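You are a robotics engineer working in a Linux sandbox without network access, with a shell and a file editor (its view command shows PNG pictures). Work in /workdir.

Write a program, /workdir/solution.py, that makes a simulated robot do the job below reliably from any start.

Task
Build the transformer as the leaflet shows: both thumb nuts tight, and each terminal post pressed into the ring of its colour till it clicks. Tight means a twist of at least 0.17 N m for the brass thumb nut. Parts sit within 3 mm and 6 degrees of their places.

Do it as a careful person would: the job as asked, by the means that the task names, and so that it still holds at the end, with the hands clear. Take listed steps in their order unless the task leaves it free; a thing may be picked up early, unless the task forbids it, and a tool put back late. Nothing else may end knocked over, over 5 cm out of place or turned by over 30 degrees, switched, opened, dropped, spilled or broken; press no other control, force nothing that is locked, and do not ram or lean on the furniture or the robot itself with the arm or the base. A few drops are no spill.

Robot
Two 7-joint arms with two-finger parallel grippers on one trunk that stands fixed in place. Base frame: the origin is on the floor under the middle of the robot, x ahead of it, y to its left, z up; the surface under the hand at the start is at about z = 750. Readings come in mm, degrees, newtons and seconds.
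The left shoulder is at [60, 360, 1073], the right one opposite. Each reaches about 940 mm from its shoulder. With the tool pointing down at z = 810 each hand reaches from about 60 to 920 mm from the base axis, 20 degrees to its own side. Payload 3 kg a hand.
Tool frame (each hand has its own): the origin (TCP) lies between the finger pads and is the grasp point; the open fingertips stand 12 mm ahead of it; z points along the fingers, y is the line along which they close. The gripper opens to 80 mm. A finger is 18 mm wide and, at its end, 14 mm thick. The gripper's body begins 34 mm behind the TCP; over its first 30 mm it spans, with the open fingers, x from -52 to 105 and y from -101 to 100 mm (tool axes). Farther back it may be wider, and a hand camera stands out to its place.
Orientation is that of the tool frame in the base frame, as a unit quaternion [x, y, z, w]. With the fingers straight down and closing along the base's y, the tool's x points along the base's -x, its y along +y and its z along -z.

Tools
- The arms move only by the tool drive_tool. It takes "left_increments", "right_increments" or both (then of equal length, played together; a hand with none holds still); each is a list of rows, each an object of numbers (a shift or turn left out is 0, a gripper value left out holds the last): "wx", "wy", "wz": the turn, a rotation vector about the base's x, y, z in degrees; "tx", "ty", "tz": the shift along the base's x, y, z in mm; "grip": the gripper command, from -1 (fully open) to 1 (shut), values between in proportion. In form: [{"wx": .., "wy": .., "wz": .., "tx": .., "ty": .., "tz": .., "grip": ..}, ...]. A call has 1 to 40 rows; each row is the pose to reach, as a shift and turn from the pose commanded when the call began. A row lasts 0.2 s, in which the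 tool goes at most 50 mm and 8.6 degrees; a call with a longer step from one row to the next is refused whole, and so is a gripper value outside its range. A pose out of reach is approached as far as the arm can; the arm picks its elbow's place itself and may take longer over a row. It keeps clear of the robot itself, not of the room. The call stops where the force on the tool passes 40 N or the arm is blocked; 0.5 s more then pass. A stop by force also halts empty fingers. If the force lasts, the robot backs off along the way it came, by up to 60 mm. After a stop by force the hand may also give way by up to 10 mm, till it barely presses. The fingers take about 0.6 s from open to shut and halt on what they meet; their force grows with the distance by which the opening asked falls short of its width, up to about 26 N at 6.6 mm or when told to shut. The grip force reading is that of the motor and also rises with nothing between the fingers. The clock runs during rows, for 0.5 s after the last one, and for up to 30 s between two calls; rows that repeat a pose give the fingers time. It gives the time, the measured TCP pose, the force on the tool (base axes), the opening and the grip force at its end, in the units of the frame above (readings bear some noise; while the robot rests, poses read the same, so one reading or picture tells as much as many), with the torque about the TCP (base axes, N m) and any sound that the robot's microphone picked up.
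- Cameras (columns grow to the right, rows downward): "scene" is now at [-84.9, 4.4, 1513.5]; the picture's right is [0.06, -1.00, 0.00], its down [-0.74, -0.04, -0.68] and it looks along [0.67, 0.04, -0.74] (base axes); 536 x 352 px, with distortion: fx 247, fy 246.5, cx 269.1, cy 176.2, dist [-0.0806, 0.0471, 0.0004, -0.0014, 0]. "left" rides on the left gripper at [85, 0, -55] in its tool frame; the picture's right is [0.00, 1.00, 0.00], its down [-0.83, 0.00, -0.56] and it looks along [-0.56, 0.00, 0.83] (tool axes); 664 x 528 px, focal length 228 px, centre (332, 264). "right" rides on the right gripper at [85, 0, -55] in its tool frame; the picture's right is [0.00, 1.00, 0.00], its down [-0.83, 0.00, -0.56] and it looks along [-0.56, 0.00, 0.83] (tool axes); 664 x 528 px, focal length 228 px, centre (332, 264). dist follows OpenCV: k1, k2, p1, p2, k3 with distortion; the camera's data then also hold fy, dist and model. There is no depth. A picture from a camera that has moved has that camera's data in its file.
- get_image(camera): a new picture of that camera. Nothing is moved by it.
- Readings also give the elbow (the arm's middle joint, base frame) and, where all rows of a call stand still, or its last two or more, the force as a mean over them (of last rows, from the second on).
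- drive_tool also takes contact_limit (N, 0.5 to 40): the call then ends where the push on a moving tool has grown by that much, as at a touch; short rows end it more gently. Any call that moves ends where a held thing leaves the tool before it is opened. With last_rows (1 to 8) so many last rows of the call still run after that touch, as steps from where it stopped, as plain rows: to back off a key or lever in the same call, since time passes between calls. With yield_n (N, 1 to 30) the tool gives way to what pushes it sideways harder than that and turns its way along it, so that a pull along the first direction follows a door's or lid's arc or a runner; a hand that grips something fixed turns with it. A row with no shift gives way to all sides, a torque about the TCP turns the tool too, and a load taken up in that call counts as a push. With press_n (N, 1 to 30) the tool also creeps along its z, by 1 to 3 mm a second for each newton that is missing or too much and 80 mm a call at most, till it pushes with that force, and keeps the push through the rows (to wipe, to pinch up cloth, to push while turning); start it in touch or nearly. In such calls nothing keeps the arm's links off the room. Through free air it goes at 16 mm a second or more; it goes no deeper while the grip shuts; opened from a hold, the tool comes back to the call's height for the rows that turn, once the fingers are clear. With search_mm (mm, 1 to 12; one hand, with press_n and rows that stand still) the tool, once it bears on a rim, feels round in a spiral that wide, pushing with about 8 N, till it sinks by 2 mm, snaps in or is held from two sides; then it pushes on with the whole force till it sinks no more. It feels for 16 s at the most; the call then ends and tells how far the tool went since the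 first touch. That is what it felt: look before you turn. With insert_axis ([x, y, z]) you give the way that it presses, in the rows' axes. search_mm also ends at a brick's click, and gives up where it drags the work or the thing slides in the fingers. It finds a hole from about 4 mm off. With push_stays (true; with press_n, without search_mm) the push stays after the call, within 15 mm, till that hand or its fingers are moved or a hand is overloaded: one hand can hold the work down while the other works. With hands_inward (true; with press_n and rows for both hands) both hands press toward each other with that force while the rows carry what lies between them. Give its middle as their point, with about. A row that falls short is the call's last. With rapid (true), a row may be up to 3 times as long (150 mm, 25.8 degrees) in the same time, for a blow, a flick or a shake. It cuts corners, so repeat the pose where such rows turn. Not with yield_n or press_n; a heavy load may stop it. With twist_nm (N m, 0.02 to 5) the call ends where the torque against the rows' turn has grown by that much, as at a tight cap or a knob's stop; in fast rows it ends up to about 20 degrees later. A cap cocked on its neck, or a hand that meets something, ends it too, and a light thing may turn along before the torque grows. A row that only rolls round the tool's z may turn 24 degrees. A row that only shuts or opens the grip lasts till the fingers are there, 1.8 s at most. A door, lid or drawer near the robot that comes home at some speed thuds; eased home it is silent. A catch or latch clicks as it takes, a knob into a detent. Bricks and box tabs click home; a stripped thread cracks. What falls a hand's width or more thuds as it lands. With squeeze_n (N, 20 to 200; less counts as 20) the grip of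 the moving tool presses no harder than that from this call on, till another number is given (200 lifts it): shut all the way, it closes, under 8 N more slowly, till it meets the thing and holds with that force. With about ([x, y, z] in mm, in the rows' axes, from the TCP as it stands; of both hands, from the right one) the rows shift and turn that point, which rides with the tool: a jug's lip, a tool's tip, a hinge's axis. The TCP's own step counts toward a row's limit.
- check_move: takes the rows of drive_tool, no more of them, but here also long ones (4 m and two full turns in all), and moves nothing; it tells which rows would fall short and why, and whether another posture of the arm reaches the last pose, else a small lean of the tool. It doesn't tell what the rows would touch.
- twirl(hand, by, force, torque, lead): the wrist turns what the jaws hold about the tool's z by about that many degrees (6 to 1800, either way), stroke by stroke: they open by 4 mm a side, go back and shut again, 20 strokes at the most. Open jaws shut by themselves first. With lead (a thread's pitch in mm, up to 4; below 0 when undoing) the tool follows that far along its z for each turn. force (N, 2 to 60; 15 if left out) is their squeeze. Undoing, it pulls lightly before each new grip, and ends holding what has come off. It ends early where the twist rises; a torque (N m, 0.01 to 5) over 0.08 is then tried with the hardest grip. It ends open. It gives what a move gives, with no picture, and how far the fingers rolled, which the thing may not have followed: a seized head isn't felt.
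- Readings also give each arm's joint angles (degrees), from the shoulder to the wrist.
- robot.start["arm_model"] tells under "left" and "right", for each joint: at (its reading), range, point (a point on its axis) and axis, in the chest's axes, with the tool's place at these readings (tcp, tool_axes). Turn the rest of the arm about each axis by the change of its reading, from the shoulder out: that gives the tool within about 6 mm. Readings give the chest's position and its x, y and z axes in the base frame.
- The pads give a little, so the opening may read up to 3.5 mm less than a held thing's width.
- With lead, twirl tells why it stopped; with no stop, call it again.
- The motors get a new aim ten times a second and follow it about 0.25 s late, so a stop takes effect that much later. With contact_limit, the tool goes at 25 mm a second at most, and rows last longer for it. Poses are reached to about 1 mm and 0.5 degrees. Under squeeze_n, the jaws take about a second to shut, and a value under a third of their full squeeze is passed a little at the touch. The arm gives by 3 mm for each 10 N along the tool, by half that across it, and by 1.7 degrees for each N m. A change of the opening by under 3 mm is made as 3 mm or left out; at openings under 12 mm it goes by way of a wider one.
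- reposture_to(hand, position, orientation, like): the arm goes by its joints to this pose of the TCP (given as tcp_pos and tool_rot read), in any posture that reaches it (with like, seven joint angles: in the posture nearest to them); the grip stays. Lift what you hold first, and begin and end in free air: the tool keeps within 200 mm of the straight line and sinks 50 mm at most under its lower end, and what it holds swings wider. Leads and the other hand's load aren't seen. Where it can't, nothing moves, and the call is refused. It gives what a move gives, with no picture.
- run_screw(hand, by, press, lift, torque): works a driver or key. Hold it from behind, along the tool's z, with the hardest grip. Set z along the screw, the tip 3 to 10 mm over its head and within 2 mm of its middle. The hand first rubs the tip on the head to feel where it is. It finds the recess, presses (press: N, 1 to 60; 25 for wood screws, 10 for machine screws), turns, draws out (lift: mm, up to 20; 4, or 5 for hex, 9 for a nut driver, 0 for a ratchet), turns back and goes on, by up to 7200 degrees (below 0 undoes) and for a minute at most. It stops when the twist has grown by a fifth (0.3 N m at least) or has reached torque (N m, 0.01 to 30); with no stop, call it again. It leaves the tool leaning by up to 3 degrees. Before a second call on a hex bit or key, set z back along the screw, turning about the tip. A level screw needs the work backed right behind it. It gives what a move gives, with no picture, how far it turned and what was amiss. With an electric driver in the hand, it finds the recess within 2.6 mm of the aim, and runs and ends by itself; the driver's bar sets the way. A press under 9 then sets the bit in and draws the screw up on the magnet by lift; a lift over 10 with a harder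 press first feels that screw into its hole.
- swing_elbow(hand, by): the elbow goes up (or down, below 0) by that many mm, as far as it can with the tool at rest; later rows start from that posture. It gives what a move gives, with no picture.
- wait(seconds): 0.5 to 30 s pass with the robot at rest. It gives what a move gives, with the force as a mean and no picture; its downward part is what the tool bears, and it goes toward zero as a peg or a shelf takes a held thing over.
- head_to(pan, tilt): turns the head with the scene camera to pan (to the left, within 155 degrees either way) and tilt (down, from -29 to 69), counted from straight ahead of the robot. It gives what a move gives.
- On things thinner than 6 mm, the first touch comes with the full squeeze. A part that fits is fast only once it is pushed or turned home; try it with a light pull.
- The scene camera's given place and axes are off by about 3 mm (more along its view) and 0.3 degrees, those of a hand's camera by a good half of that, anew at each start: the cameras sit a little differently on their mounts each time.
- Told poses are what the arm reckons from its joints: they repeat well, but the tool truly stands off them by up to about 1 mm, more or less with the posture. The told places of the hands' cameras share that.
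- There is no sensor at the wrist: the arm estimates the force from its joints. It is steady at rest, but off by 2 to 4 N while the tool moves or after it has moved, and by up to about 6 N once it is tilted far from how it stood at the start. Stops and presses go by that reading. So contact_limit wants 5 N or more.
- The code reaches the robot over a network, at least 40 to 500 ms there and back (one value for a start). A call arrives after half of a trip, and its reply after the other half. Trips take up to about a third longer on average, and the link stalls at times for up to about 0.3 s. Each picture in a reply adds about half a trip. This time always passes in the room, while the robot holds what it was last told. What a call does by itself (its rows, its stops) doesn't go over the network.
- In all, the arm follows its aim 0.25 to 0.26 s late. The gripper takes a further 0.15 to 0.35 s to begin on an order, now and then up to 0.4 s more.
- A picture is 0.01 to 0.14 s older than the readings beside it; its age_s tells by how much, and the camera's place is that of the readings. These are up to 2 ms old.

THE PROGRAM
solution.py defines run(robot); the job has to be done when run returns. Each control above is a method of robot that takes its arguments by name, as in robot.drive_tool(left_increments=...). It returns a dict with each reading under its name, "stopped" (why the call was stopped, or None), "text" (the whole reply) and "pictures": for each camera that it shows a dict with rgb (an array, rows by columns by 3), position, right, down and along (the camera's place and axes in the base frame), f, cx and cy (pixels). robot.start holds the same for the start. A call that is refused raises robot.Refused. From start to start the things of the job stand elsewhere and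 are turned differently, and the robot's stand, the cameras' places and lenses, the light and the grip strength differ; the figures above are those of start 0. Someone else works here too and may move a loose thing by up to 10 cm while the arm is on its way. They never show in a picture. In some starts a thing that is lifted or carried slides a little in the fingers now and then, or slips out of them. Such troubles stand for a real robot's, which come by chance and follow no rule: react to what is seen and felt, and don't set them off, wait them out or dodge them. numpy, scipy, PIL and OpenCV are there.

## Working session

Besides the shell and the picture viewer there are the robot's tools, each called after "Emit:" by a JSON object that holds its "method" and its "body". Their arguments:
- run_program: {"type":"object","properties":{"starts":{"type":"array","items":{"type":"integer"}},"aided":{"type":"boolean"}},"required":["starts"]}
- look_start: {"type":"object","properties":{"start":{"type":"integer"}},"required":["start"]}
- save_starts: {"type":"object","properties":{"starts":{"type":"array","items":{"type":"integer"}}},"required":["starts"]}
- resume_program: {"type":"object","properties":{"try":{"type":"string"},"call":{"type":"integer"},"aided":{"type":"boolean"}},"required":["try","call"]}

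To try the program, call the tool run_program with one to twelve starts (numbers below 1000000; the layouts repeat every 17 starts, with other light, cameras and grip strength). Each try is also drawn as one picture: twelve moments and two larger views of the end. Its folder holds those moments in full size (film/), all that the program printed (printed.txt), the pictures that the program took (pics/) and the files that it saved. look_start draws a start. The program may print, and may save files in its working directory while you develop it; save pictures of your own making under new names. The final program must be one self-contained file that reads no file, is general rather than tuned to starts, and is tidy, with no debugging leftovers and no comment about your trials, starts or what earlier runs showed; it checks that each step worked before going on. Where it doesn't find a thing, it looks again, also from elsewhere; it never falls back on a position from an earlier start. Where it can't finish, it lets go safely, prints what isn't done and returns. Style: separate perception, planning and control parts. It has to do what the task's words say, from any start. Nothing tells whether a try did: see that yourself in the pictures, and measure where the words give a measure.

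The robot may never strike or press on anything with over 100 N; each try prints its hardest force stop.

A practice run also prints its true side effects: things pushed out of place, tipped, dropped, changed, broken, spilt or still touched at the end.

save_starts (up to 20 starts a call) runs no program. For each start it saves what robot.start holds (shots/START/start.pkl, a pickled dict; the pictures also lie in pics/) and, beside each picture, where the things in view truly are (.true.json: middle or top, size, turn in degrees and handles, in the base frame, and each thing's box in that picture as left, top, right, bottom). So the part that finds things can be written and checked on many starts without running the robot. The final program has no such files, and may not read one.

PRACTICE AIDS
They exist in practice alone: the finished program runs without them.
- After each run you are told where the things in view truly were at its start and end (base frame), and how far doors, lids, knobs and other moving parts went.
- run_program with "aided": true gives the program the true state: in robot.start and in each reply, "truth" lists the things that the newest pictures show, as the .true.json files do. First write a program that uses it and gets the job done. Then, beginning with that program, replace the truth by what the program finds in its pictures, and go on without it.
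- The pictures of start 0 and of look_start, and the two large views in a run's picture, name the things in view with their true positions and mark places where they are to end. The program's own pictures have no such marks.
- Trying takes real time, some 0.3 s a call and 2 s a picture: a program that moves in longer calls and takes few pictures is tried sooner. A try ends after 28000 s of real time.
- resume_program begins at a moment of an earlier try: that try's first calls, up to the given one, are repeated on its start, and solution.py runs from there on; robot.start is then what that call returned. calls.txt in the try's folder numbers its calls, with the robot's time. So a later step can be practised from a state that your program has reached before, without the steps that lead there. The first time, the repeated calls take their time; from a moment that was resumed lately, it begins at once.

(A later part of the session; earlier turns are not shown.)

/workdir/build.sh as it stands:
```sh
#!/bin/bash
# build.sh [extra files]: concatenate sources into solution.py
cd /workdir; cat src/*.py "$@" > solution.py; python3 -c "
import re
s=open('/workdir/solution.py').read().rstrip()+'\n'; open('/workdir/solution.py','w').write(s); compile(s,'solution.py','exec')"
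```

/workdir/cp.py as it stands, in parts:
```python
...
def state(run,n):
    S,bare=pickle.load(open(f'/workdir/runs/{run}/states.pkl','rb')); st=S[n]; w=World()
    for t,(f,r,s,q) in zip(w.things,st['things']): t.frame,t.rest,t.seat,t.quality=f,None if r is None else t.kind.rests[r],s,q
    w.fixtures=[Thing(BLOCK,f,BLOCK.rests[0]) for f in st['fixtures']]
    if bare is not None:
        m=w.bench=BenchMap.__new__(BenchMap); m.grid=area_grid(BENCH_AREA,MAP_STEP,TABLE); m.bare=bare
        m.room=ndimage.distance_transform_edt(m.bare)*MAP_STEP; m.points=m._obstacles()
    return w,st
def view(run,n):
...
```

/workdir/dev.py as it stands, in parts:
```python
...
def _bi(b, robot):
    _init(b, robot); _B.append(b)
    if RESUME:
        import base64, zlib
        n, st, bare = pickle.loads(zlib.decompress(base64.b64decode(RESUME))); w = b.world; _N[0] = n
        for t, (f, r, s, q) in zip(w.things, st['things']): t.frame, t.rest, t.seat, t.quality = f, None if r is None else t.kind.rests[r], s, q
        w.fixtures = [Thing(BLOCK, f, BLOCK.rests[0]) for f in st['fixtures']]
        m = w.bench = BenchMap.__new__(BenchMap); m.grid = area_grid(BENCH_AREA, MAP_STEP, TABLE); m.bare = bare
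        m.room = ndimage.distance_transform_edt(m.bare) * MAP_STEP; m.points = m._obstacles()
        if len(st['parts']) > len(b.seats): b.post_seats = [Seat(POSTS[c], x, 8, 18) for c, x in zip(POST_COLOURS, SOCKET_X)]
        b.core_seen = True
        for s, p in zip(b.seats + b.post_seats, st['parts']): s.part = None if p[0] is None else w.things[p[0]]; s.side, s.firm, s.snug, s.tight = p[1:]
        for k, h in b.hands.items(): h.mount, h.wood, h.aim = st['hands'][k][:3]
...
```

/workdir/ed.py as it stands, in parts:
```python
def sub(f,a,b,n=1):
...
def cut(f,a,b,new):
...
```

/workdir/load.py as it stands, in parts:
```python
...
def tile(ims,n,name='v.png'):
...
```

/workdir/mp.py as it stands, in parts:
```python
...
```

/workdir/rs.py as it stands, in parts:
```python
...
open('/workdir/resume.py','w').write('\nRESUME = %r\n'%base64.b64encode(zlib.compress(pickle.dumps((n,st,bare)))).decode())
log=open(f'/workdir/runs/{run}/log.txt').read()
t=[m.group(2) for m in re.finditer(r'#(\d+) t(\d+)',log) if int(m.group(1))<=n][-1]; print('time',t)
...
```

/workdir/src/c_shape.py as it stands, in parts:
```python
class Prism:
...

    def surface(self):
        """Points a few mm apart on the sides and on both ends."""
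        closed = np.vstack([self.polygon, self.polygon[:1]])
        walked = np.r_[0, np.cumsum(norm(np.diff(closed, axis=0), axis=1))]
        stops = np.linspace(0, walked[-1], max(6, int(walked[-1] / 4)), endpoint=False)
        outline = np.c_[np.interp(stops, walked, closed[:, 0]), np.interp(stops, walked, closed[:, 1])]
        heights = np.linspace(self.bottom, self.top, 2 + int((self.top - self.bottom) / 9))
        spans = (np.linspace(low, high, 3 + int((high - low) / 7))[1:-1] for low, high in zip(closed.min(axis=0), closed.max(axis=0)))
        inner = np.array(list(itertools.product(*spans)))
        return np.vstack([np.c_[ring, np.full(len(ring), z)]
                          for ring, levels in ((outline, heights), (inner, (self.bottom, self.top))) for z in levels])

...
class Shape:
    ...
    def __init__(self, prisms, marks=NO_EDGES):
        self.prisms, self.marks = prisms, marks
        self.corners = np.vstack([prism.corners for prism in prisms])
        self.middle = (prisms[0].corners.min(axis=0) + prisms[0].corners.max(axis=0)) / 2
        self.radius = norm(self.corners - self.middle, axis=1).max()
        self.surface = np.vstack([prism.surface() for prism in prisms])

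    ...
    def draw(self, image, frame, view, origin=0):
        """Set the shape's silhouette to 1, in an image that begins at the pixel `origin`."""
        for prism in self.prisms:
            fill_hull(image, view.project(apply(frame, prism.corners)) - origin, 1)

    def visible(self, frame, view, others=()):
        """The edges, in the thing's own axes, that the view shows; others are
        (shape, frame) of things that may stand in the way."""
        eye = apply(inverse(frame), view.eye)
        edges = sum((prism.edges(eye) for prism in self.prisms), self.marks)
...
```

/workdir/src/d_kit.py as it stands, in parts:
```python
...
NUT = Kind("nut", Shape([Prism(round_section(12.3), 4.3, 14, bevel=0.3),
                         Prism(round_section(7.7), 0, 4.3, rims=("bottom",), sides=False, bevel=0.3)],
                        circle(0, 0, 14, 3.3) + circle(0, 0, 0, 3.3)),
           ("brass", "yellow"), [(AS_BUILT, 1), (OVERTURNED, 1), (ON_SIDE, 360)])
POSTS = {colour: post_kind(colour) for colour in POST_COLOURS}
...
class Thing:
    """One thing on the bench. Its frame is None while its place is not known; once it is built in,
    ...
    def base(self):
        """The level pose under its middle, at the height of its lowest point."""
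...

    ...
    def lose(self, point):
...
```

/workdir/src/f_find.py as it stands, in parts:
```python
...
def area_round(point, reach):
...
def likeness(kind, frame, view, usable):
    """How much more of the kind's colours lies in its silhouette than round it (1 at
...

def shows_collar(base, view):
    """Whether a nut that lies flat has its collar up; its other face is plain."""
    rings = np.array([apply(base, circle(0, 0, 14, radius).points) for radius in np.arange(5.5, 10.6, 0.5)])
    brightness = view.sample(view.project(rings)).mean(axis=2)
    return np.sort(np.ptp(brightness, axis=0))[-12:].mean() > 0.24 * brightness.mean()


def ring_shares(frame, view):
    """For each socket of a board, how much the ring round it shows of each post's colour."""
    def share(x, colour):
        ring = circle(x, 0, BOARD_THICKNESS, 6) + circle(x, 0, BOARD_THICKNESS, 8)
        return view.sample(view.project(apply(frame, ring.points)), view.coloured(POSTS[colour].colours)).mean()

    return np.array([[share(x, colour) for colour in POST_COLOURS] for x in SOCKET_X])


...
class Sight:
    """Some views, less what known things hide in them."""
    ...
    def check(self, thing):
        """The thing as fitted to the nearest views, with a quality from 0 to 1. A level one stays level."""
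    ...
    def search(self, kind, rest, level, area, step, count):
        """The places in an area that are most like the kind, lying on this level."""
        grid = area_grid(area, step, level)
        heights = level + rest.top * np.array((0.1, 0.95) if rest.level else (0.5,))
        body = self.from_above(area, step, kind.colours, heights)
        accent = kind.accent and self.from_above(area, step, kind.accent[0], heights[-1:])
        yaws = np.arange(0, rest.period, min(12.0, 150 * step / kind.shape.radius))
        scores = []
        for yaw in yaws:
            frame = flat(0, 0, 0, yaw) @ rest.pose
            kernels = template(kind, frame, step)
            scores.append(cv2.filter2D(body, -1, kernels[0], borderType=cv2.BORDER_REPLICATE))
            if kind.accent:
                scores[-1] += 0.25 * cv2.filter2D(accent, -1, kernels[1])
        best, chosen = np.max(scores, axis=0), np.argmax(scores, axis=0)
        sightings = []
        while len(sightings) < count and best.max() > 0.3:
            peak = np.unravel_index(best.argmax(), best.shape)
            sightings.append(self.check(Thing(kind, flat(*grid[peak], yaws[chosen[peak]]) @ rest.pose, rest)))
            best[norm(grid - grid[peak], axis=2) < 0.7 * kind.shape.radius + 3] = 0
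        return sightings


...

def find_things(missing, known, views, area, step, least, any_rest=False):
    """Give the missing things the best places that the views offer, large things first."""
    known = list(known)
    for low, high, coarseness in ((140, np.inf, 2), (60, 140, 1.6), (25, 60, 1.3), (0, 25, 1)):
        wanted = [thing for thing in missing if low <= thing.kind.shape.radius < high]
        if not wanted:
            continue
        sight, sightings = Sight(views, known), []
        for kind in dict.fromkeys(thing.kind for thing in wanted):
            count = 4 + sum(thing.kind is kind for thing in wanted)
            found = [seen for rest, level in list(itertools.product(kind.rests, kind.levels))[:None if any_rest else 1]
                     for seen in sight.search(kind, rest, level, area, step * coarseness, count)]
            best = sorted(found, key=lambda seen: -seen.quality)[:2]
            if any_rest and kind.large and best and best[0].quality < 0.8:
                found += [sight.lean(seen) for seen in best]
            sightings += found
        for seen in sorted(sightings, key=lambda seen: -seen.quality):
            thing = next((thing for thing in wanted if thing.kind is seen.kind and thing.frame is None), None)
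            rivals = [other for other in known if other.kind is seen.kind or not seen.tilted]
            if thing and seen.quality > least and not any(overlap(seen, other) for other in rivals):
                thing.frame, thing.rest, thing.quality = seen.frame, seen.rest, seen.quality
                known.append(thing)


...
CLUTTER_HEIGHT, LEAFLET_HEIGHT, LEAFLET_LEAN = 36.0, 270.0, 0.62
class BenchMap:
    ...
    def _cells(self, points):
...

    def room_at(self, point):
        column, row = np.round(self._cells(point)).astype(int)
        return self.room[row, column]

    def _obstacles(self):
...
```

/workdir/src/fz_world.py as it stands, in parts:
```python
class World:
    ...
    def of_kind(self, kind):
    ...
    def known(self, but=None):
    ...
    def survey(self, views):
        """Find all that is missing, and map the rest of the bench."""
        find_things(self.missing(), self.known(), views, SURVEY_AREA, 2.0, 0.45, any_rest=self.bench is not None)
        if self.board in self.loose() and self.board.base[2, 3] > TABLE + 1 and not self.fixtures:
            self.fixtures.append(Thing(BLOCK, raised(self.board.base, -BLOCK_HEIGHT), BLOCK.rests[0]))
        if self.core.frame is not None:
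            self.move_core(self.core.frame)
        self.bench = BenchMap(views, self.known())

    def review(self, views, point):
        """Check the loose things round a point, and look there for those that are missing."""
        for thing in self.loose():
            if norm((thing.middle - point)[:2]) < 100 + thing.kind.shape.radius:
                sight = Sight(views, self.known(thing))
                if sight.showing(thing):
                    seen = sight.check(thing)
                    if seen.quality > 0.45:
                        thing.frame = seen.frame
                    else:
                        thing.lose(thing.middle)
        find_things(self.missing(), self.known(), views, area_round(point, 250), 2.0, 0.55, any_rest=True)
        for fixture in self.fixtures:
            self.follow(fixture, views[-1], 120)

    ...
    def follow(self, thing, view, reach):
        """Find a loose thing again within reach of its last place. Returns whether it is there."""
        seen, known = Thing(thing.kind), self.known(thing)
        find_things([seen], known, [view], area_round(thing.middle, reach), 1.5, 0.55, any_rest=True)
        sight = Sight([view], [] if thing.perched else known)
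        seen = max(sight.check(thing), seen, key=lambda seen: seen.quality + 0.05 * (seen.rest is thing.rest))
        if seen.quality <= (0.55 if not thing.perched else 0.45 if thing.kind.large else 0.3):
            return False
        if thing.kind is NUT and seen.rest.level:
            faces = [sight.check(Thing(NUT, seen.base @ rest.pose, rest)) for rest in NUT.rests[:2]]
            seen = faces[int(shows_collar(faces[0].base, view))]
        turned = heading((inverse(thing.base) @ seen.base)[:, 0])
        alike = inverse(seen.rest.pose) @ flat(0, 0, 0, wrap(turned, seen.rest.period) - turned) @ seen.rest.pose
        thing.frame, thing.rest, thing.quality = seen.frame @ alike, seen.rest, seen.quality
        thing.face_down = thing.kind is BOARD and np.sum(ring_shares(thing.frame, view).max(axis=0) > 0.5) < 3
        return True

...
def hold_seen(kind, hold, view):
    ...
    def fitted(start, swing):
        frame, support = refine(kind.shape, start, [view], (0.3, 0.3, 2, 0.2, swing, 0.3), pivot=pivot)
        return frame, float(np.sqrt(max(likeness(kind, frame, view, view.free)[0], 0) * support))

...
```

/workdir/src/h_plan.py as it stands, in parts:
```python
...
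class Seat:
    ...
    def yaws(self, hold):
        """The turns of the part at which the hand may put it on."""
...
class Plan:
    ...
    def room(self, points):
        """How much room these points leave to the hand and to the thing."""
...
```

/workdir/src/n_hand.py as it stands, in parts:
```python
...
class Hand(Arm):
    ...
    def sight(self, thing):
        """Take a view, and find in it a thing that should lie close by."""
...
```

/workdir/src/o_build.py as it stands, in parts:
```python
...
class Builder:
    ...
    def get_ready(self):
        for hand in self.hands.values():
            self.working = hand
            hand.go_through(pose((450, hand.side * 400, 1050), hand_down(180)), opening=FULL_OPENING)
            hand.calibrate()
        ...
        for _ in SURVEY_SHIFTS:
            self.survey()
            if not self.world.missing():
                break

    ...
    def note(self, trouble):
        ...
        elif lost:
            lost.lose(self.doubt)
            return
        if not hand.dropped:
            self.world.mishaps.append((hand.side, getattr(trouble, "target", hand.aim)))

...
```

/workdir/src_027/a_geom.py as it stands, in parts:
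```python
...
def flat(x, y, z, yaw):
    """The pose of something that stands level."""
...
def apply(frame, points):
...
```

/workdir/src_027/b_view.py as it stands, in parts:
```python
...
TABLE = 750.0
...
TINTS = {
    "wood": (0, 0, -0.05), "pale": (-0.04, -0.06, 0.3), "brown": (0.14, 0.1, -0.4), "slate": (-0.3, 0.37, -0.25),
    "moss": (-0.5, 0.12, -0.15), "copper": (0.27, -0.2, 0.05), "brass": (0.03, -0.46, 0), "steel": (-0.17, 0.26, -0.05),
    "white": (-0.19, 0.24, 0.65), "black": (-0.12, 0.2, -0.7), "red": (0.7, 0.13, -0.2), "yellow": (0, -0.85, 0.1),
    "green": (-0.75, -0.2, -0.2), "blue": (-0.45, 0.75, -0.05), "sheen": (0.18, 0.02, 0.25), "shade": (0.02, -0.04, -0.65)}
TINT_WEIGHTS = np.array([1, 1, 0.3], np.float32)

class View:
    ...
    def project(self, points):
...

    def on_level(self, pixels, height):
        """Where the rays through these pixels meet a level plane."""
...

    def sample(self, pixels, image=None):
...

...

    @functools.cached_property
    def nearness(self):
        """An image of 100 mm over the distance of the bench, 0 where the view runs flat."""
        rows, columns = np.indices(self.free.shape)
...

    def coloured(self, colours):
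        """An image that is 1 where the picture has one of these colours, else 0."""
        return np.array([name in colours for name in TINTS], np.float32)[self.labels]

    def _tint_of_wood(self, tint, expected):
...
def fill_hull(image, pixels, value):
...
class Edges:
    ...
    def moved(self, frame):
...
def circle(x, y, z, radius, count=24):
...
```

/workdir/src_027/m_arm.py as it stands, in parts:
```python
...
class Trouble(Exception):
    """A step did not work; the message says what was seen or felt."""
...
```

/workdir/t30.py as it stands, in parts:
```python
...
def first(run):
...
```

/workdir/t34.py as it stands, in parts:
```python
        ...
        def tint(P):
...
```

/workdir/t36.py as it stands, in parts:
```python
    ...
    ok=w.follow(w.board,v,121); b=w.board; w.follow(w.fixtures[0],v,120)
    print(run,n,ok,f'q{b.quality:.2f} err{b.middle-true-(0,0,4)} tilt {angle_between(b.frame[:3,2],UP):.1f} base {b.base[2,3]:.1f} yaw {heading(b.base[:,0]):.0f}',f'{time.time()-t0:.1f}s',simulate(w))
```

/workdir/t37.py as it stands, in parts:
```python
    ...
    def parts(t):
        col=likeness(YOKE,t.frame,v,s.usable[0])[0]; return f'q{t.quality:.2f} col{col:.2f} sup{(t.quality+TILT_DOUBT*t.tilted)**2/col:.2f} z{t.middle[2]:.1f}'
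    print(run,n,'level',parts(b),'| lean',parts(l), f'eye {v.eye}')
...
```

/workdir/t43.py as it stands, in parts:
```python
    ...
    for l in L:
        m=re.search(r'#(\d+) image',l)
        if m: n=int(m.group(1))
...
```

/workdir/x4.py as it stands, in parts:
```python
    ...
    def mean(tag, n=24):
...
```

View /workdir/v.png

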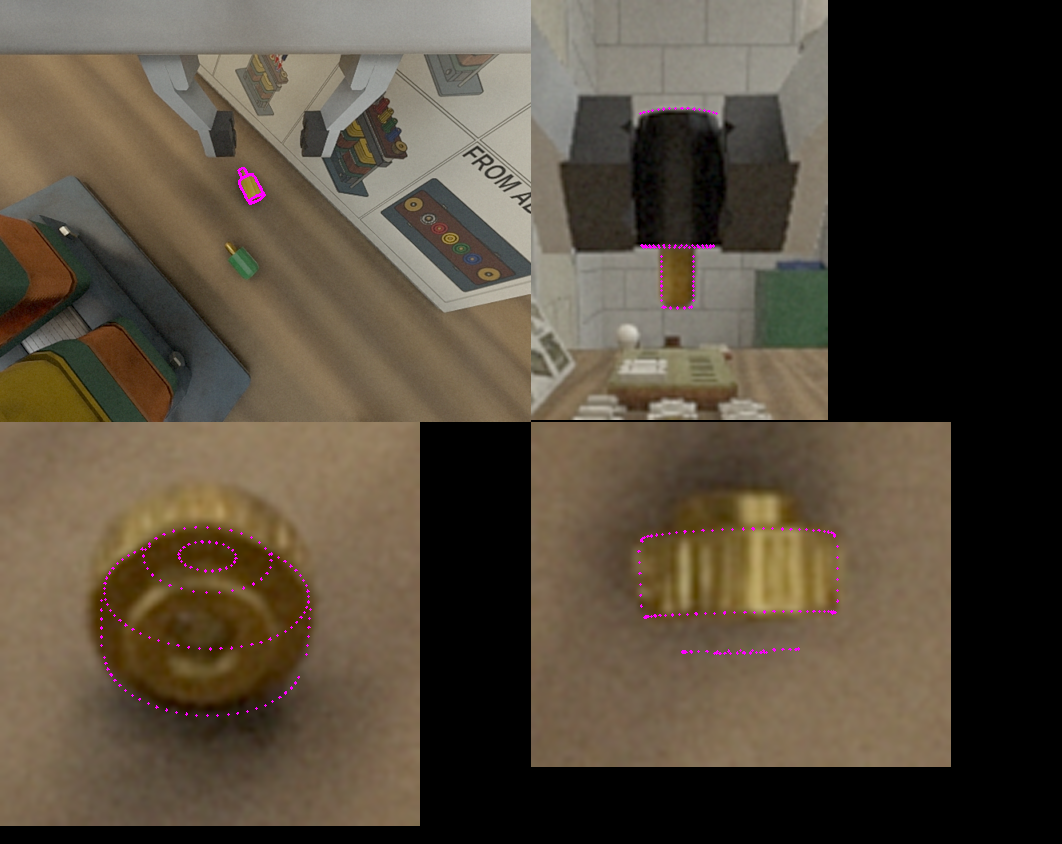

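```bash
cd /workdir && python3 - <<'E'
from ed import *
sub('f','''            sightings.append(self.check(Thing(kind, flat(*grid[peak], yaws[chosen[peak]]) @ rest.pose, rest)))
''','''            fits = (self.check(Thing(kind, flat(*grid[peak], yaws[chosen[peak]] + swing) @ rest.pose, rest)) for swing in swings)
            sightings.append(max(fits, key=lambda fit: fit.quality))
''')
sub('f','''        sightings = []
        while len''','''        sightings, swings = [], range(0, 360, 30 if kind is NUT and not rest.level else 360)
        while len''')
sub('fz',"max(likeness(kind, frame, view, view.free)[0], 0) * support","max(likeness(kind, frame, view, view.free)[0], 0.3) * support")
E
cat > t45.py <<'E'
from t30 import *
v,w,_,_=view('028_start0',528); t=w.of_kind(POSTS['yellow'])[0]
s=Sight([v],w.known(t)); c=s.check(t); print(c.quality,likeness(t.kind,c.frame,v,s.usable[0]))
m=np.zeros(v.free.shape,'u1'); t.kind.shape.draw(m,c.frame,v); print(collections.Counter(list(TINTS)[i] for i in v.labels[m>0]), v.wood)
m2=cv2.dilate(m,np.ones((15,15),'u1'))-cv2.dilate(m,np.ones((3,3),'u1')); print(collections.Counter(list(TINTS)[i] for i in v.labels[m2>0]))
logs=np.log(v.smooth+4); tint=np.dstack([logs[...,0]-logs[...,1],logs[...,2]-logs[...,1],logs.mean(2)])-v.wood
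print(np.median(tint[m>0],0),np.median(tint[m2>0],0))
L=open('runs/028_start16/log.txt').read().split('\n'); n=None
for l in L:
    m=re.search(r'#(\d+) image',l)
    if m: n=int(m.group(1))
    m=re.search(r'follow nut \d+ True .*? \[(.*?)\] (\S+) rest(\d) TRUE\[(.*?)\] tilt(\d+)$',l)
    if m:
        v,w,_,_=view('028_start16',n); P=np.array(m.group(1).split(),float); t=min(w.of_kind(NUT),key=lambda x:norm(x.middle-P) if x.frame is not None else 1e9)
        r=NUT.rests[int(m.group(3))]; f=flat(*P,float(m.group(2)))@r.pose; true=apply(f,(0,0,7))+np.array(m.group(4).split(),float)
        t0=time.time(); w.follow(t,v,43); print(n,m.group(5),NUT.rests.index(t.rest),f'q{t.quality:.2f}',true-apply(t.frame,(0,0,7)),f'{time.time()-t0:.1f}')
E
OMP_NUM_THREADS=1 python3 t45.py
```

```text
0.0 (0.0, 0.0)
Counter({'yellow': 602, 'brass': 209, 'shade': 36, 'wood': 7, 'copper': 1}) [ 0.23 -0.38  4.23]
Counter({'wood': 644, 'shade': 487, 'brass': 14, 'brown': 1})
[-0.   -0.86 -0.05] [-0.   -0.01 -0.35]
296 0 0 q0.87 [-1.05  1.19  0.  ] 0.6
310 0 0 q0.90 [-1.53  1.2   0.  ] 0.5
326 180 1 q0.90 [0.71 0.14 0.  ] 0.5
338 90 1 q0.64 [ 2.14 -8.    6.04] 0.6
342 90 2 q0.77 [-0.08  0.25  0.76] 0.2
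345 90 2 q0.87 [-0.87  0.05  0.8 ] 0.2
348 90 2 q0.76 [-0.45 -0.04  0.8 ] 0.2
358 180 1 q0.82 [-0.89  1.66  0.  ] 0.5
362 180 1 q0.87 [-0.05  0.66  0.  ] 0.4
372 90 1 q0.65 [ 3.54 -7.99  6.04] 0.5
376 90 2 q0.78 [-0.21  0.28  0.8 ] 0.2
386 180 1 q0.79 [-0.25  1.95  0.  ] 0.5
390 180 1 q0.92 [0.46 1.04 0.  ] 0.4
400 90 2 q0.73 [ 2.38 -4.76  0.8 ] 0.6
404 90 2 q0.79 [-0.47  0.54  0.8 ] 0.2
418 0 0 q0.89 [-1.03  0.89  0.  ] 0.4
```

```bash
cd /workdir && python3 - <<'E'
from ed import *
sub('c','''        for prism in self.prisms:
            fill_hull(image, view.project(apply(frame, prism.corners)) - origin, 1)
''','''        for prism in self.prisms:
            points = apply(frame, prism.corners)
            if not view.faces(points).all():
                points = apply(frame, prism.surface)
            if view.faces(points).any():
                fill_hull(image, view.project(points[view.faces(points)]) - origin, 1)
''')
sub('c','''    def surface(self):
        """Points a few''','''    @functools.cached_property
    def surface(self):
        """Points a few''')
sub('c','prism.surface() for','prism.surface for')
sub('b','''    def on_level(self''','''    def faces(self, points):
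        """Which of these points lie ahead of the camera."""
        return (points - self.eye) @ self.camera[:3, 2] > 15

    def on_level(self''')
E
cat > t46.py <<'E'
from t30 import *
v,w,_,_=view('028_start0',528); t=w.of_kind(POSTS['yellow'])[0]
print(w.follow(t,v,50),t.quality,t.middle)
ims=[]
for n,m in ((338,342),(372,376),(400,404)):
    v,w,_,_=view('028_start16',m); t=[x for x in w.of_kind(NUT) if x.seat is None][0]; w.follow(t,v,43)
    v,_,_,_=view('028_start16',n); s=Sight([v],[]); c=s.check(t); print(c.quality,likeness(NUT,c.frame,v,v.free),c.middle-t.middle)
    ims.append(draw(v,[NUT.shape.visible(c.frame,v).moved(c.frame)],pad=20,size=350))
    print([(round(x.quality,2),(x.middle-t.middle).round()) for x in s.search(NUT,NUT.rests[2],TABLE,area_round(t.middle,43),1.5,2)])
tile(ims,3)
E
OMP_NUM_THREADS=1 python3 t46.py
```

```text
True 0.8238243899203701 [783.03  71.22 757.24]
0.7967851639938685 (0.8729116916656494, 1.0) [ 1.27 -0.7   0.  ]
[(0.54, array([ 6., -5.,  0.])), (0.35, array([-8., 12.,  0.]))]
0.7876801129940864 (0.8515439629554749, 1.0) [ 0.98 -0.99  0.  ]
[(np.float64(0.36), array([-0., 12.,  0.])), (np.float64(0.52), array([ 7., -4.,  0.]))]
0.7846661558947895 (0.8470171093940735, 1.0) [ 1.12 -1.23  0.  ]
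[(np.float64(0.62), array([ 4., -7.,  0.])), (np.float64(0.42), array([-4., 11.,  0.]))]
```

View /workdir/v.png

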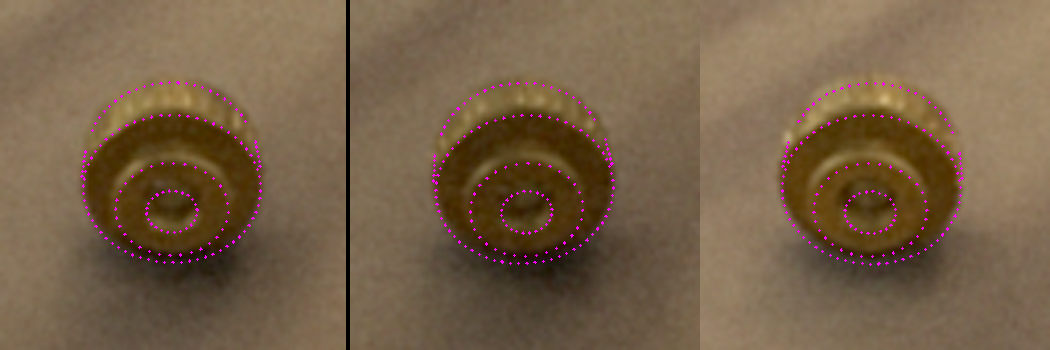

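```bash
cd /workdir && python3 - <<'E'
from ed import *
sub('f','''np.array((0.1, 0.95) if rest.level else (0.5,))''','''np.array((0.1, 0.95) if rest.level else (0.5,) if kind.accent else (0.15, 0.85))''')
E
OMP_NUM_THREADS=1 python3 t45.py | tail -16; grep -c "rest1" runs/02[5-8]*/log.txt; grep -h -E "follow.*(rest1|rest2)" runs/02[5-7]*/log.txt | cut -c1-120 | head -30
```

```text
296 0 0 q0.87 [-1.05  1.19  0.  ] 0.3
310 0 0 q0.90 [-1.53  1.2   0.  ] 0.3
326 180 1 q0.90 [0.71 0.14 0.  ] 0.4
338 90 2 q0.80 [-1.73  1.39  0.8 ] 0.2
342 90 2 q0.77 [-0.08  0.25  0.76] 0.2
345 90 2 q0.86 [-1.01 -0.02  0.8 ] 0.2
348 90 2 q0.77 [-0.52 -0.11  0.8 ] 0.2
358 180 1 q0.82 [-0.89  1.66  0.  ] 0.3
362 180 1 q0.87 [-0.05  0.66  0.  ] 0.4
372 90 2 q0.78 [-1.36  1.7   0.8 ] 0.2
376 90 2 q0.78 [-0.21  0.28  0.8 ] 0.2
386 180 1 q0.79 [-0.25  1.95  0.  ] 0.4
390 180 1 q0.92 [0.46 1.04 0.  ] 0.4
400 90 2 q0.78 [-1.53  1.84  0.8 ] 0.2
404 90 2 q0.79 [-0.47  0.54  0.8 ] 0.2
418 0 0 q0.89 [-1.03  0.89  0.  ] 0.3
runs/025_start1/log.txt:6
runs/025_start10/log.txt:0
runs/025_start3/log.txt:0
runs/025_start4/log.txt:0
runs/026_start10/log.txt:0
runs/026_start11/log.txt:2
runs/026_start14/log.txt:0
runs/026_start8/log.txt:2
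runs/027_start10/log.txt:1
runs/027_start11/log.txt:0
runs/027_start13/log.txt:0
runs/027_start15/log.txt:0
runs/027_start16/log.txt:0
runs/027_start2/log.txt:0
runs/028_start0/log.txt:0
runs/028_start16/log.txt:6
 follow nut 43 True q0.63 [687.9 -95.7 750. ] 29.9 rest1 TRUE[-0.9  1.7  0. ] tilt0
 follow nut 43 False q0.63 [687.9 -95.7 750. ] 29.9 rest1 TRUE[-0.9  1.7  0. ] tilt0
 follow nut 220 False q0.63 [687.9 -95.7 750. ] 29.9 rest1 TRUE[-0.9  1.7  0. ] tilt0
 follow nut 43 False q0.65 [684.6 -93.1 750. ] 54.6 rest2 TRUE[ 4.1 -2.2 -5.2] tilt0
 follow nut 220 False q0.65 [684.6 -93.1 750. ] 54.6 rest2 TRUE[ 4.1 -2.2 -5.2] tilt0
 follow nut 43 True q0.55 [686.9 -93.6 750. ] 8.5 rest1 TRUE[ 0.1 -0.4  0. ] tilt0
 follow nut 43 False q0.55 [686.9 -93.6 750. ] 8.5 rest1 TRUE[ 0.1 -0.4  0. ] tilt0
 follow nut 220 False q0.55 [686.9 -93.6 750. ] 8.5 rest1 TRUE[ 0.1 -0.4  0. ] tilt0
 follow nut 43 False q0.61 [688.3 -89.3 750. ] 2.5 rest2 TRUE[-1.2 -7.8 -5.2] tilt2
 follow nut 220 False q0.61 [688.3 -89.3 750. ] 2.5 rest2 TRUE[-1.2 -7.8 -5.2] tilt2
 follow nut 43 False q0.59 [688.6 -89.7 750. ] -2.2 rest2 TRUE[-1.7 -7.4 -5.2] tilt2
 follow nut 220 False q0.59 [688.6 -89.7 750. ] -2.2 rest2 TRUE[-1.7 -7.4 -5.2] tilt2
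 follow nut 43 True q0.55 [688.4 -89.9 750. ] 0.5 rest2 TRUE[-1.3 -7.2 -5.2] tilt2
 follow yellow post 50 True q0.95 [ 466.6 -189.4  750. ] 0.0 rest1
 follow yellow post 80 False q0.95 [ 540. -150.  750.] 165.0 rest1
 follow green post 50 True q0.81 [473.7  33.3 750. ] 3.4 rest1 TRUE[ 0.3 -0.3  0. ] tilt180
 follow green post 80 False q0.81 [490.  25. 750.] 15.0 rest1 TRUE[ 0. 11. -7.] tilt90
 follow nut 43 True q0.51 [ 708.3 -426.1  750. ] -0.2 rest1 TRUE[-0.3  1.1  0. ] tilt0
```

```bash
cd /workdir && cat > t47.py <<'E'
from t30 import *
ims=[];N=0
for run in sorted(os.listdir('runs')):
    if run[:3] not in ('025','026','027','018'): continue
    L=open(f'runs/{run}/log.txt').read().split('\n'); n=None; last=None
    for l in L:
        m=re.search(r'#(\d+) image',l)
        if m: n=int(m.group(1))
        m=re.search(r'follow nut \d+ \w+ .*? \[(.*?)\] (\S+) rest(\d) TRUE\[(.*?)\] tilt(\d+)$',l)
        if m and n!=last:
            last=n; N+=1
            v,w,_,_=view(run,n); P=np.array(m.group(1).split(),float); t=min(w.of_kind(NUT),key=lambda x:norm(x.middle-P) if x.frame is not None else 1e9)
            r=NUT.rests[int(m.group(3))]; f=flat(*P,float(m.group(2)))@r.pose; true=apply(f,(0,0,7))+np.array(m.group(4).split(),float)
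            ok=w.follow(t,v,43); e=true-apply(t.frame,(0,0,7)); k=NUT.rests.index(t.rest)
            if not ok or norm(e)>3 or abs((0,180,90)[k]-int(m.group(5)))>10 or t.quality<0.7:
                print(run,n,ok,m.group(5),k,f'q{t.quality:.2f}',e)
                ims.append(draw(v,[NUT.shape.visible(t.frame,v).moved(t.frame)[::3]],pad=25,size=260))
print(N); tile(ims[:12],4)
E
OMP_NUM_THREADS=1 python3 t47.py
```

```text
018_start1 257 True 0 0 q0.59 [-0.84 -0.68  0.  ]
025_start1 467 False 0 0 q0.80 [0.25 0.77 0.  ]
025_start1 529 True 0 1 q0.64 [-0.91  1.71  0.  ]
025_start1 534 False 0 1 q0.63 [-0.92  1.71  0.  ]
025_start1 544 False 0 2 q0.65 [ 4.09 -2.21 -5.2 ]
025_start1 554 True 0 2 q0.56 [ 1.18 -5.97 -5.24]
025_start1 559 False 0 1 q0.55 [ 0.1  -0.39  0.  ]
025_start1 568 True 2 2 q0.62 [ 3.62 -6.32 -5.2 ]
025_start1 577 False 2 2 q0.59 [-1.69 -7.38 -5.2 ]
025_start1 586 True 2 2 q0.58 [ 3.89 -6.8  -5.2 ]
025_start3 405 False 0 0 q0.91 [-1.11 -1.13  0.  ]
027_start10 468 True 0 1 q0.51 [-0.34  1.13  0.  ]
70
```

View /workdir/v.png

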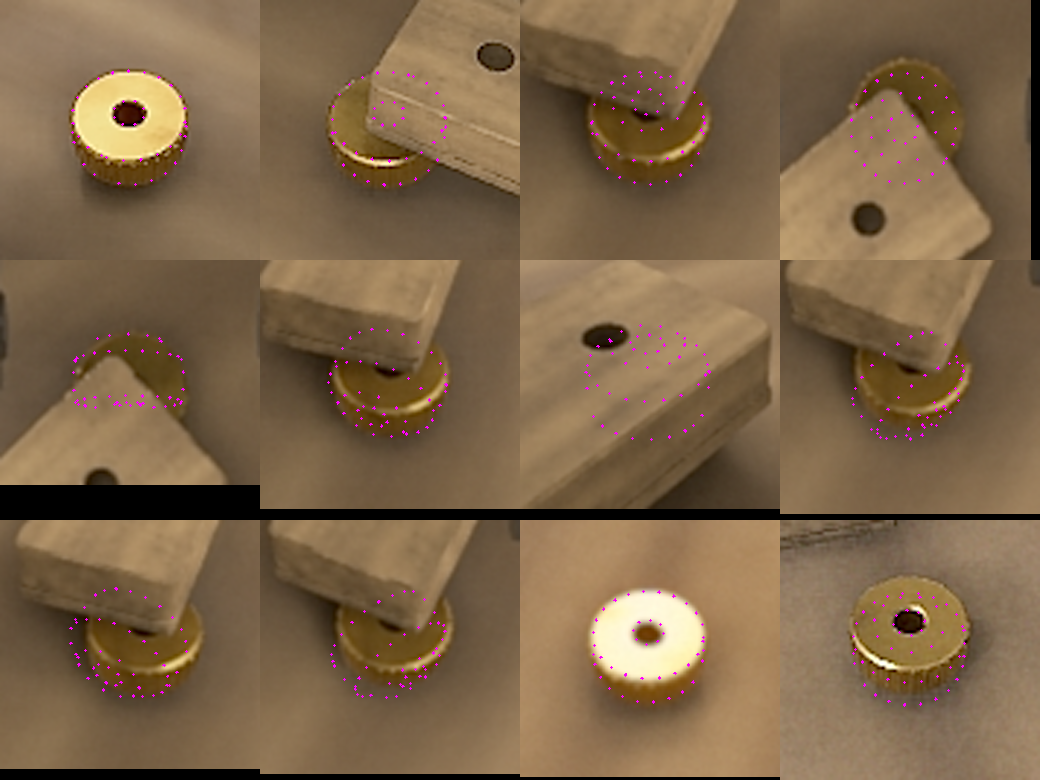

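```bash
cd /workdir && python3 - <<'E'
from ed import *
sub('b','''        return np.array([name in colours for name in TINTS], np.float32)[self.labels]
''','''        image = np.array([name in colours for name in TINTS], np.float32)[self.labels]
        return np.maximum(image, self.smooth[..., 1] > GLARE) if "brass" in colours else image
''')
sub('b','''        """An image that is 1 where the picture has one of these colours, else 0."""''','''        """An image that is 1 where the picture has one of these colours, else 0. Brass may glare."""''')
sub('b','''TINT_WEIGHTS = np.array([1, 1, 0.3], np.float32)''','''TINT_WEIGHTS, GLARE = np.array([1, 1, 0.3], np.float32), 215''')
sub('o','''            lost.lose(self.doubt)
            return
''','''            lost.lose(self.doubt)
''')
E
cat > t47.py <<'E'
from t30 import *
R=[]
for run in sorted(os.listdir('runs')):
    if run[:3] not in ('025','026','027','018','028') or run=='025_start1': continue
    L=open(f'runs/{run}/log.txt').read().split('\n'); n=None; last=None
    for l in L:
        m=re.search(r'#(\d+) image',l)
        if m: n=int(m.group(1))
        m=re.search(r'follow nut \d+ \w+ .*? \[(.*?)\] (\S+) rest(\d) TRUE\[(.*?)\] tilt(0|180)$',l)
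        if m and n!=last:
            last=n
            v,w,_,_=view(run,n); P=np.array(m.group(1).split(),float); t=min(w.of_kind(NUT),key=lambda x:norm(x.middle-P) if x.frame is not None else 1e9)
            ok=w.follow(t,v,43); s=Sight([v],w.known(t))
            F=[s.check(Thing(NUT,t.base@r.pose,r)) for r in NUT.rests[:2]]
            rings = np.array([apply(F[0].base, circle(0, 0, 14, radius).points) for radius in np.arange(5.5, 10.6, 0.5)])
            b = v.sample(v.project(rings)).mean(axis=2)
            R.append((int(m.group(5)),round(np.sort(np.ptp(b, axis=0))[-12:].mean()/b.mean(),2),round(F[0].quality,2),round(F[1].quality,2),ok,run,n,int((v.smooth[...,1]>215).sum())))
R.sort()
for r in [r for r in R if r[0]==0][-6:]+[r for r in R if r[0]]: print(*r)
U=np.array([r[2:4] for r in R if r[0]==0]); print(U.min(0),np.sort(U[:,1]-U[:,0])[-5:],all(r[4] for r in R)); print(sorted(r[-1] for r in R)[-8:])
E
OMP_NUM_THREADS=1 python3 t47.py
```

```text
0 0.17 0.82 0.66 True 025_start4 336 3
0 0.17 0.87 0.65 True 026_start8 442 375
0 0.18 0.73 0.6 True 027_start10 477 4712
0 0.21 0.87 0.67 True 018_start6 332 0
0 0.22 0.85 0.65 True 027_start10 468 528
0 0.22 0.9 0.63 True 026_start8 427 436
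180 0.25 0.88 0.92 True 028_start16 390 0
180 0.27 0.86 0.87 True 028_start16 362 0
180 0.28 0.91 0.92 True 028_start16 326 0
180 0.54 0.51 0.81 True 028_start16 386 0
180 0.56 0.52 0.8 True 028_start16 358 0
[0.6  0.43] [-0.14 -0.13 -0.12 -0.12 -0.08] True
[375, 436, 528, 722, 2534, 3512, 4712, 14904]
```

```bash
cd /workdir && python3 - <<'E'
from ed import *
cut('f','def shows_collar(','def ring_shares','''def shows_collar(plain, collared, view):
    """Whether a nut that lies flat has its collar up, given its fits with either face up."""
    rings = np.array([apply(plain.base, circle(0, 0, 14, radius).points) for radius in np.arange(5.5, 10.6, 0.5)])
    brightness = view.sample(view.project(rings)).mean(axis=2)
    contrast = np.sort(np.ptp(brightness, axis=0))[-12:].mean() / brightness.mean()
    return collared.quality - plain.quality + contrast / 2 > 0.07


''')
sub('fz','shows_collar(faces[0].base, view)','shows_collar(*faces, view)')
sub('f','''def find_things(missing, known, views, area, step, least, any_rest=False):
    """Give the missing things the best places that the views offer, large things first."""''','''def find_things(missing, known, views, area, step, least, bench):
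    """Give the missing things the best places that the views offer, large things first. Till
    the bench is mapped nothing has been handled, and so each is taken to lie in its usual way."""''')
sub('f','[:None if any_rest else 1]','[:None if bench else 1]')
sub('f','''                     for seen in sight.search(kind, rest, level, area, step * coarseness, count)]''','''                     for seen in sight.search(kind, rest, level, area, step * coarseness, count)
                     if not (bench and bench.under_leaflet(seen.middle))]''')
sub('f','if any_rest and kind.large','if bench and kind.large')
sub('f','''    def room_at(self, point):
        column, row = np.round(self._cells(point)).astype(int)
        return self.room[row, column]
''','''    def _at(self, image, point):
        return ndimage.map_coordinates(image, self._cells(point)[::-1, None], order=0)[0]

    def room_at(self, point):
        return self._at(self.room, point)

    def under_leaflet(self, point):
        return self._at(self.height, point) > CLUTTER_HEIGHT or self._at(self.leaflet, point) and self._at(self.height, point) > 12
''')
E
sed -n '/^class BenchMap/,$p' src/f_find.py
```

```text
class BenchMap:
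    """Where the bench is bare, and what stands on it besides the kit. Whatever reaches
    far back from bare wood is taken for a leaflet, which leans away from the robot."""

    def __init__(self, views, things):
        self.grid = area_grid(BENCH_AREA, MAP_STEP, TABLE)
        wood = np.max([view.rectified(cv2.blur(view.coloured(("wood", "pale", "shade")), (3, 3)) * view.free * (view.nearness > 0.17),
                                      self.grid) for view in views], axis=0) > 0.9
        wood = ndimage.binary_opening(wood, np.ones((3, 3)))
        for thing in things:
            under = np.zeros(wood.shape, np.uint8)
            fill_hull(under, self._cells(apply(thing.frame, thing.kind.shape.corners)), 1)
            wood |= ndimage.binary_dilation(under, iterations=4)
        pieces, _ = ndimage.label(wood)
        self.bare = ~ndimage.binary_opening(pieces != np.argmax(np.bincount(pieces[wood])), np.ones((4, 4)))
        self.room = ndimage.distance_transform_edt(self.bare) * MAP_STEP
        self.points = self._obstacles()

    def _cells(self, points):
        return (np.asarray(points)[..., :2] - self.grid[0, 0, :2]) / MAP_STEP

    def _at(self, image, point):
        return ndimage.map_coordinates(image, self._cells(point)[::-1, None], order=0)[0]

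    def room_at(self, point):
        return self._at(self.room, point)

    def under_leaflet(self, point):
        return self._at(self.height, point) > CLUTTER_HEIGHT or self._at(self.leaflet, point) and self._at(self.height, point) > 12

    def _obstacles(self):
        columns = np.arange(self.bare.shape[1])
        front = np.maximum.accumulate(np.where(self.bare, columns, -1), axis=1)
        back = np.minimum.accumulate(np.where(self.bare, columns, columns[-1])[:, ::-1], axis=1)[:, ::-1]
        taken = ndimage.binary_opening(~self.bare & (front >= 0), np.ones((4, 4)))
        leaning = taken & ((back - front) * MAP_STEP > 120) & (np.cumsum(self.bare, axis=1) * MAP_STEP > 200)
        leaning = ndimage.binary_opening(leaning, np.ones((8, 8)))
        height = np.where(leaning, np.minimum((columns - front) * MAP_STEP / LEAFLET_LEAN, LEAFLET_HEIGHT), CLUTTER_HEIGHT) * taken
        lowest = ndimage.minimum_filter(height, 5)
        points = [self.grid[row, column] + (0, 0, z)
                  for row, column in 2 * np.argwhere(taken[::2, ::2])
                  for z in np.arange(height[row, column], lowest[row, column] - 1, -14)]
        return np.reshape(points, (-1, 3))
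```

```bash
cd /workdir && python3 - <<'E'
from ed import *
sub('f','''        return self._at(self.height, point) > CLUTTER_HEIGHT or self._at(self.leaflet, point) and self._at(self.height, point) > 12
''','''        return self._at(self.leaflet, point)
''')
sub('f','self.points = self._obstacles()','self.leaflet, self.points = self._standing()')
sub('f','''    def _obstacles(self):
''','''    def _standing(self):
        """The cells under the leaflet, and points on all that stands on the bench."""
''')
sub('f','        return np.reshape(points, (-1, 3))','        return ndimage.binary_erosion(leaning, iterations=2), np.reshape(points, (-1, 3))')
sub('fz','0.45, any_rest=self.bench is not None)','0.45, self.bench)')
sub('fz','0.55, any_rest=True)','0.55, self.bench)',2)
sub('o','''            self.survey()
            raise Trouble(f"there is no way''','''            for part in parts:
                part.lose(part.middle)
            raise Trouble(f"there is no way''')
for f in ('/workdir/cp.py','/workdir/dev.py'):
    sub(f,'m.points=m._obstacles()' if 'cp' in f else 'm.points = m._obstacles()','m.leaflet, m.points = m._standing()')
E
cat t35.py; python3 rs.py 027_start15 422; python3 rs.py 027_start16 446; grep -n "ADVANCE" runs/027_start16/log.txt | sed -n '20,34p'
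```

```text
"survey regression: redo the first survey of runs and compare with the logged state"
from cp import *
import time
Q=collections.defaultdict(list)
for run in sys.argv[1:]:
    S,_=pickle.load(open(f'runs/{run}/states.pkl','rb')); ns=sorted(k for k in S if k>0)[2:10]
    views=[view(run,n)[0] for n in ns]; old=state(run,max(k for k in S if k<0))[0]
    w=World(); w.survey(views)
    bad=[t.kind.name for t in w.things if t.frame is None or min(norm(o.middle-t.middle) for o in old.of_kind(t.kind) if o.frame is not None)>3]
    for t in w.things: Q[t.kind.name].append(t.quality)
    print(run,bad,len(w.bench.points),len(old.bench.points),flush=True)
print({k:(round(min(v),2),round(np.mean(v),2)) for k,v in Q.items()})
time 697
['421 696.7 s drive_tool\n', '422 696.8 s get_image\n']
time 716
['445 716.2 s drive_tool\n', '446 716.3 s get_image\n']
466:ADVANCE after #327 the yoke
489:ADVANCE after #344 the yoke
495:ADVANCE after #349 the yoke
524:ADVANCE after #368 the left sleeve at 111 mm
551:ADVANCE after #385 the right sleeve at 111 mm
576:ADVANCE after #403 the right sleeve at 111 mm
601:ADVANCE after #418 the board
633:ADVANCE after #443 the board
651:ADVANCE after #457 the board
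683:ADVANCE after #479 the left nut at 133 mm
706:ADVANCE after #495 the right nut at 133 mm
736:ADVANCE after #516 the right nut at 133 mm
752:ADVANCE after #528 the right nut at 133 mm
```

```bash
cd /workdir && python3 rs.py 027_start16 443 && ./build.sh dev.py resume.py && python3 lint.py | head -3; (OMP_NUM_THREADS=1 python3 t35.py 027_start10 027_start13 027_start15 026_start8 025_start3 018_start6 018_start1 028_start0 028_start16 026_start14 > /tmp/t35.txt 2>&1 &)
```

```text
time 710
['442 709.9 s drive_tool\n', '443 710.0 s get_image\n']
undefined set()
unused names set()
unused attrs set()
```

Emit:
{"method": "resume_program", "body": {"try": "027_start16", "call": 443, "aided": true}}

```text
start 16: the program ran to its end; ended at 2052 s after 656 calls; force stops 0; side effects: none; picture: runs/029_start16/film.png
truly, at the start (base frame, mm): transformer core middle [698.0, -30.0, 820.0], turned -90.0 degrees; green spacer middle [546.0, -155.0, 755.0], turned 61.0 degrees; green spacer middle [744.0, 232.0, 755.0], turned -39.0 degrees; bare copper coil middle [650.0, 377.0, 762.0], turned 67.0 degrees; bare copper coil middle [811.0, 313.0, 762.0], turned 107.0 degrees; green spacer middle [487.0, 345.0, 755.0], turned -17.0 degrees; green spacer middle [784.0, 115.0, 755.0], turned -36.0 degrees; taped coil middle [505.0, 157.0, 760.0], turned -65.0 degrees; taped coil middle [628.0, 177.0, 760.0], turned 148.0 degrees; core yoke middle [537.0, 16.0, 758.0], turned 153.0 degrees; porcelain sleeve middle [542.0, -446.0, 757.0], turned 2.0 degrees; porcelain sleeve middle [638.0, -319.0, 757.0], turned 78.0 degrees; terminal board middle [768.0, -277.0, 766.0], turned -88.0 degrees; brass thumb nut middle [621.0, -253.0, 757.0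], turned 135.0 degrees; brass thumb nut middle [636.0, -188.0, 757.0], turned 155.0 degrees; green terminal post middle [597.0, -73.0, 757.0], turned -102.0 degrees
truly, at the end (base frame, mm): transformer core middle [699.0, -30.0, 820.0], turned -90.0 degrees; green spacer middle [699.0, -65.0, 783.0], turned -180.0 degrees; green spacer middle [699.0, 5.0, 817.0], turned 0.0 degrees; bare copper coil middle [699.0, -65.0, 800.0], turned 90.0 degrees; bare copper coil middle [699.0, 5.0, 800.0], turned 0.0 degrees; green spacer middle [699.0, -65.0, 817.0], turned 90.0 degrees; green spacer middle [699.0, 5.0, 783.0], turned 0.0 degrees; taped coil middle [699.0, 5.0, 832.0], turned 0.0 degrees; taped coil middle [699.0, -64.0, 832.0], turned -90.0 degrees; core yoke middle [699.0, -29.0, 853.0], turned 90.0 degrees; porcelain sleeve middle [699.0, -106.0, 868.0], turned 78.0 degrees; porcelain sleeve middle [699.0, 46.0, 868.0], turned 112.0 degrees; terminal board middle [699.0, -30.0, 879.0], turned -90.0 degrees; brass thumb nut middle [699.0, -106.0, 890.0], turned -151.0 degrees; brass thumb nut middle [698.0, 46.0, 890.0], turned 27.0 degrees; green terminal post middle [597.0, -73.0, 757.0], turned -102.0 degrees
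Stopped: the black post is not where it was. Not done: put on the black post; put on the red post; put on the yellow post; put on the green post; put on the blue post
```

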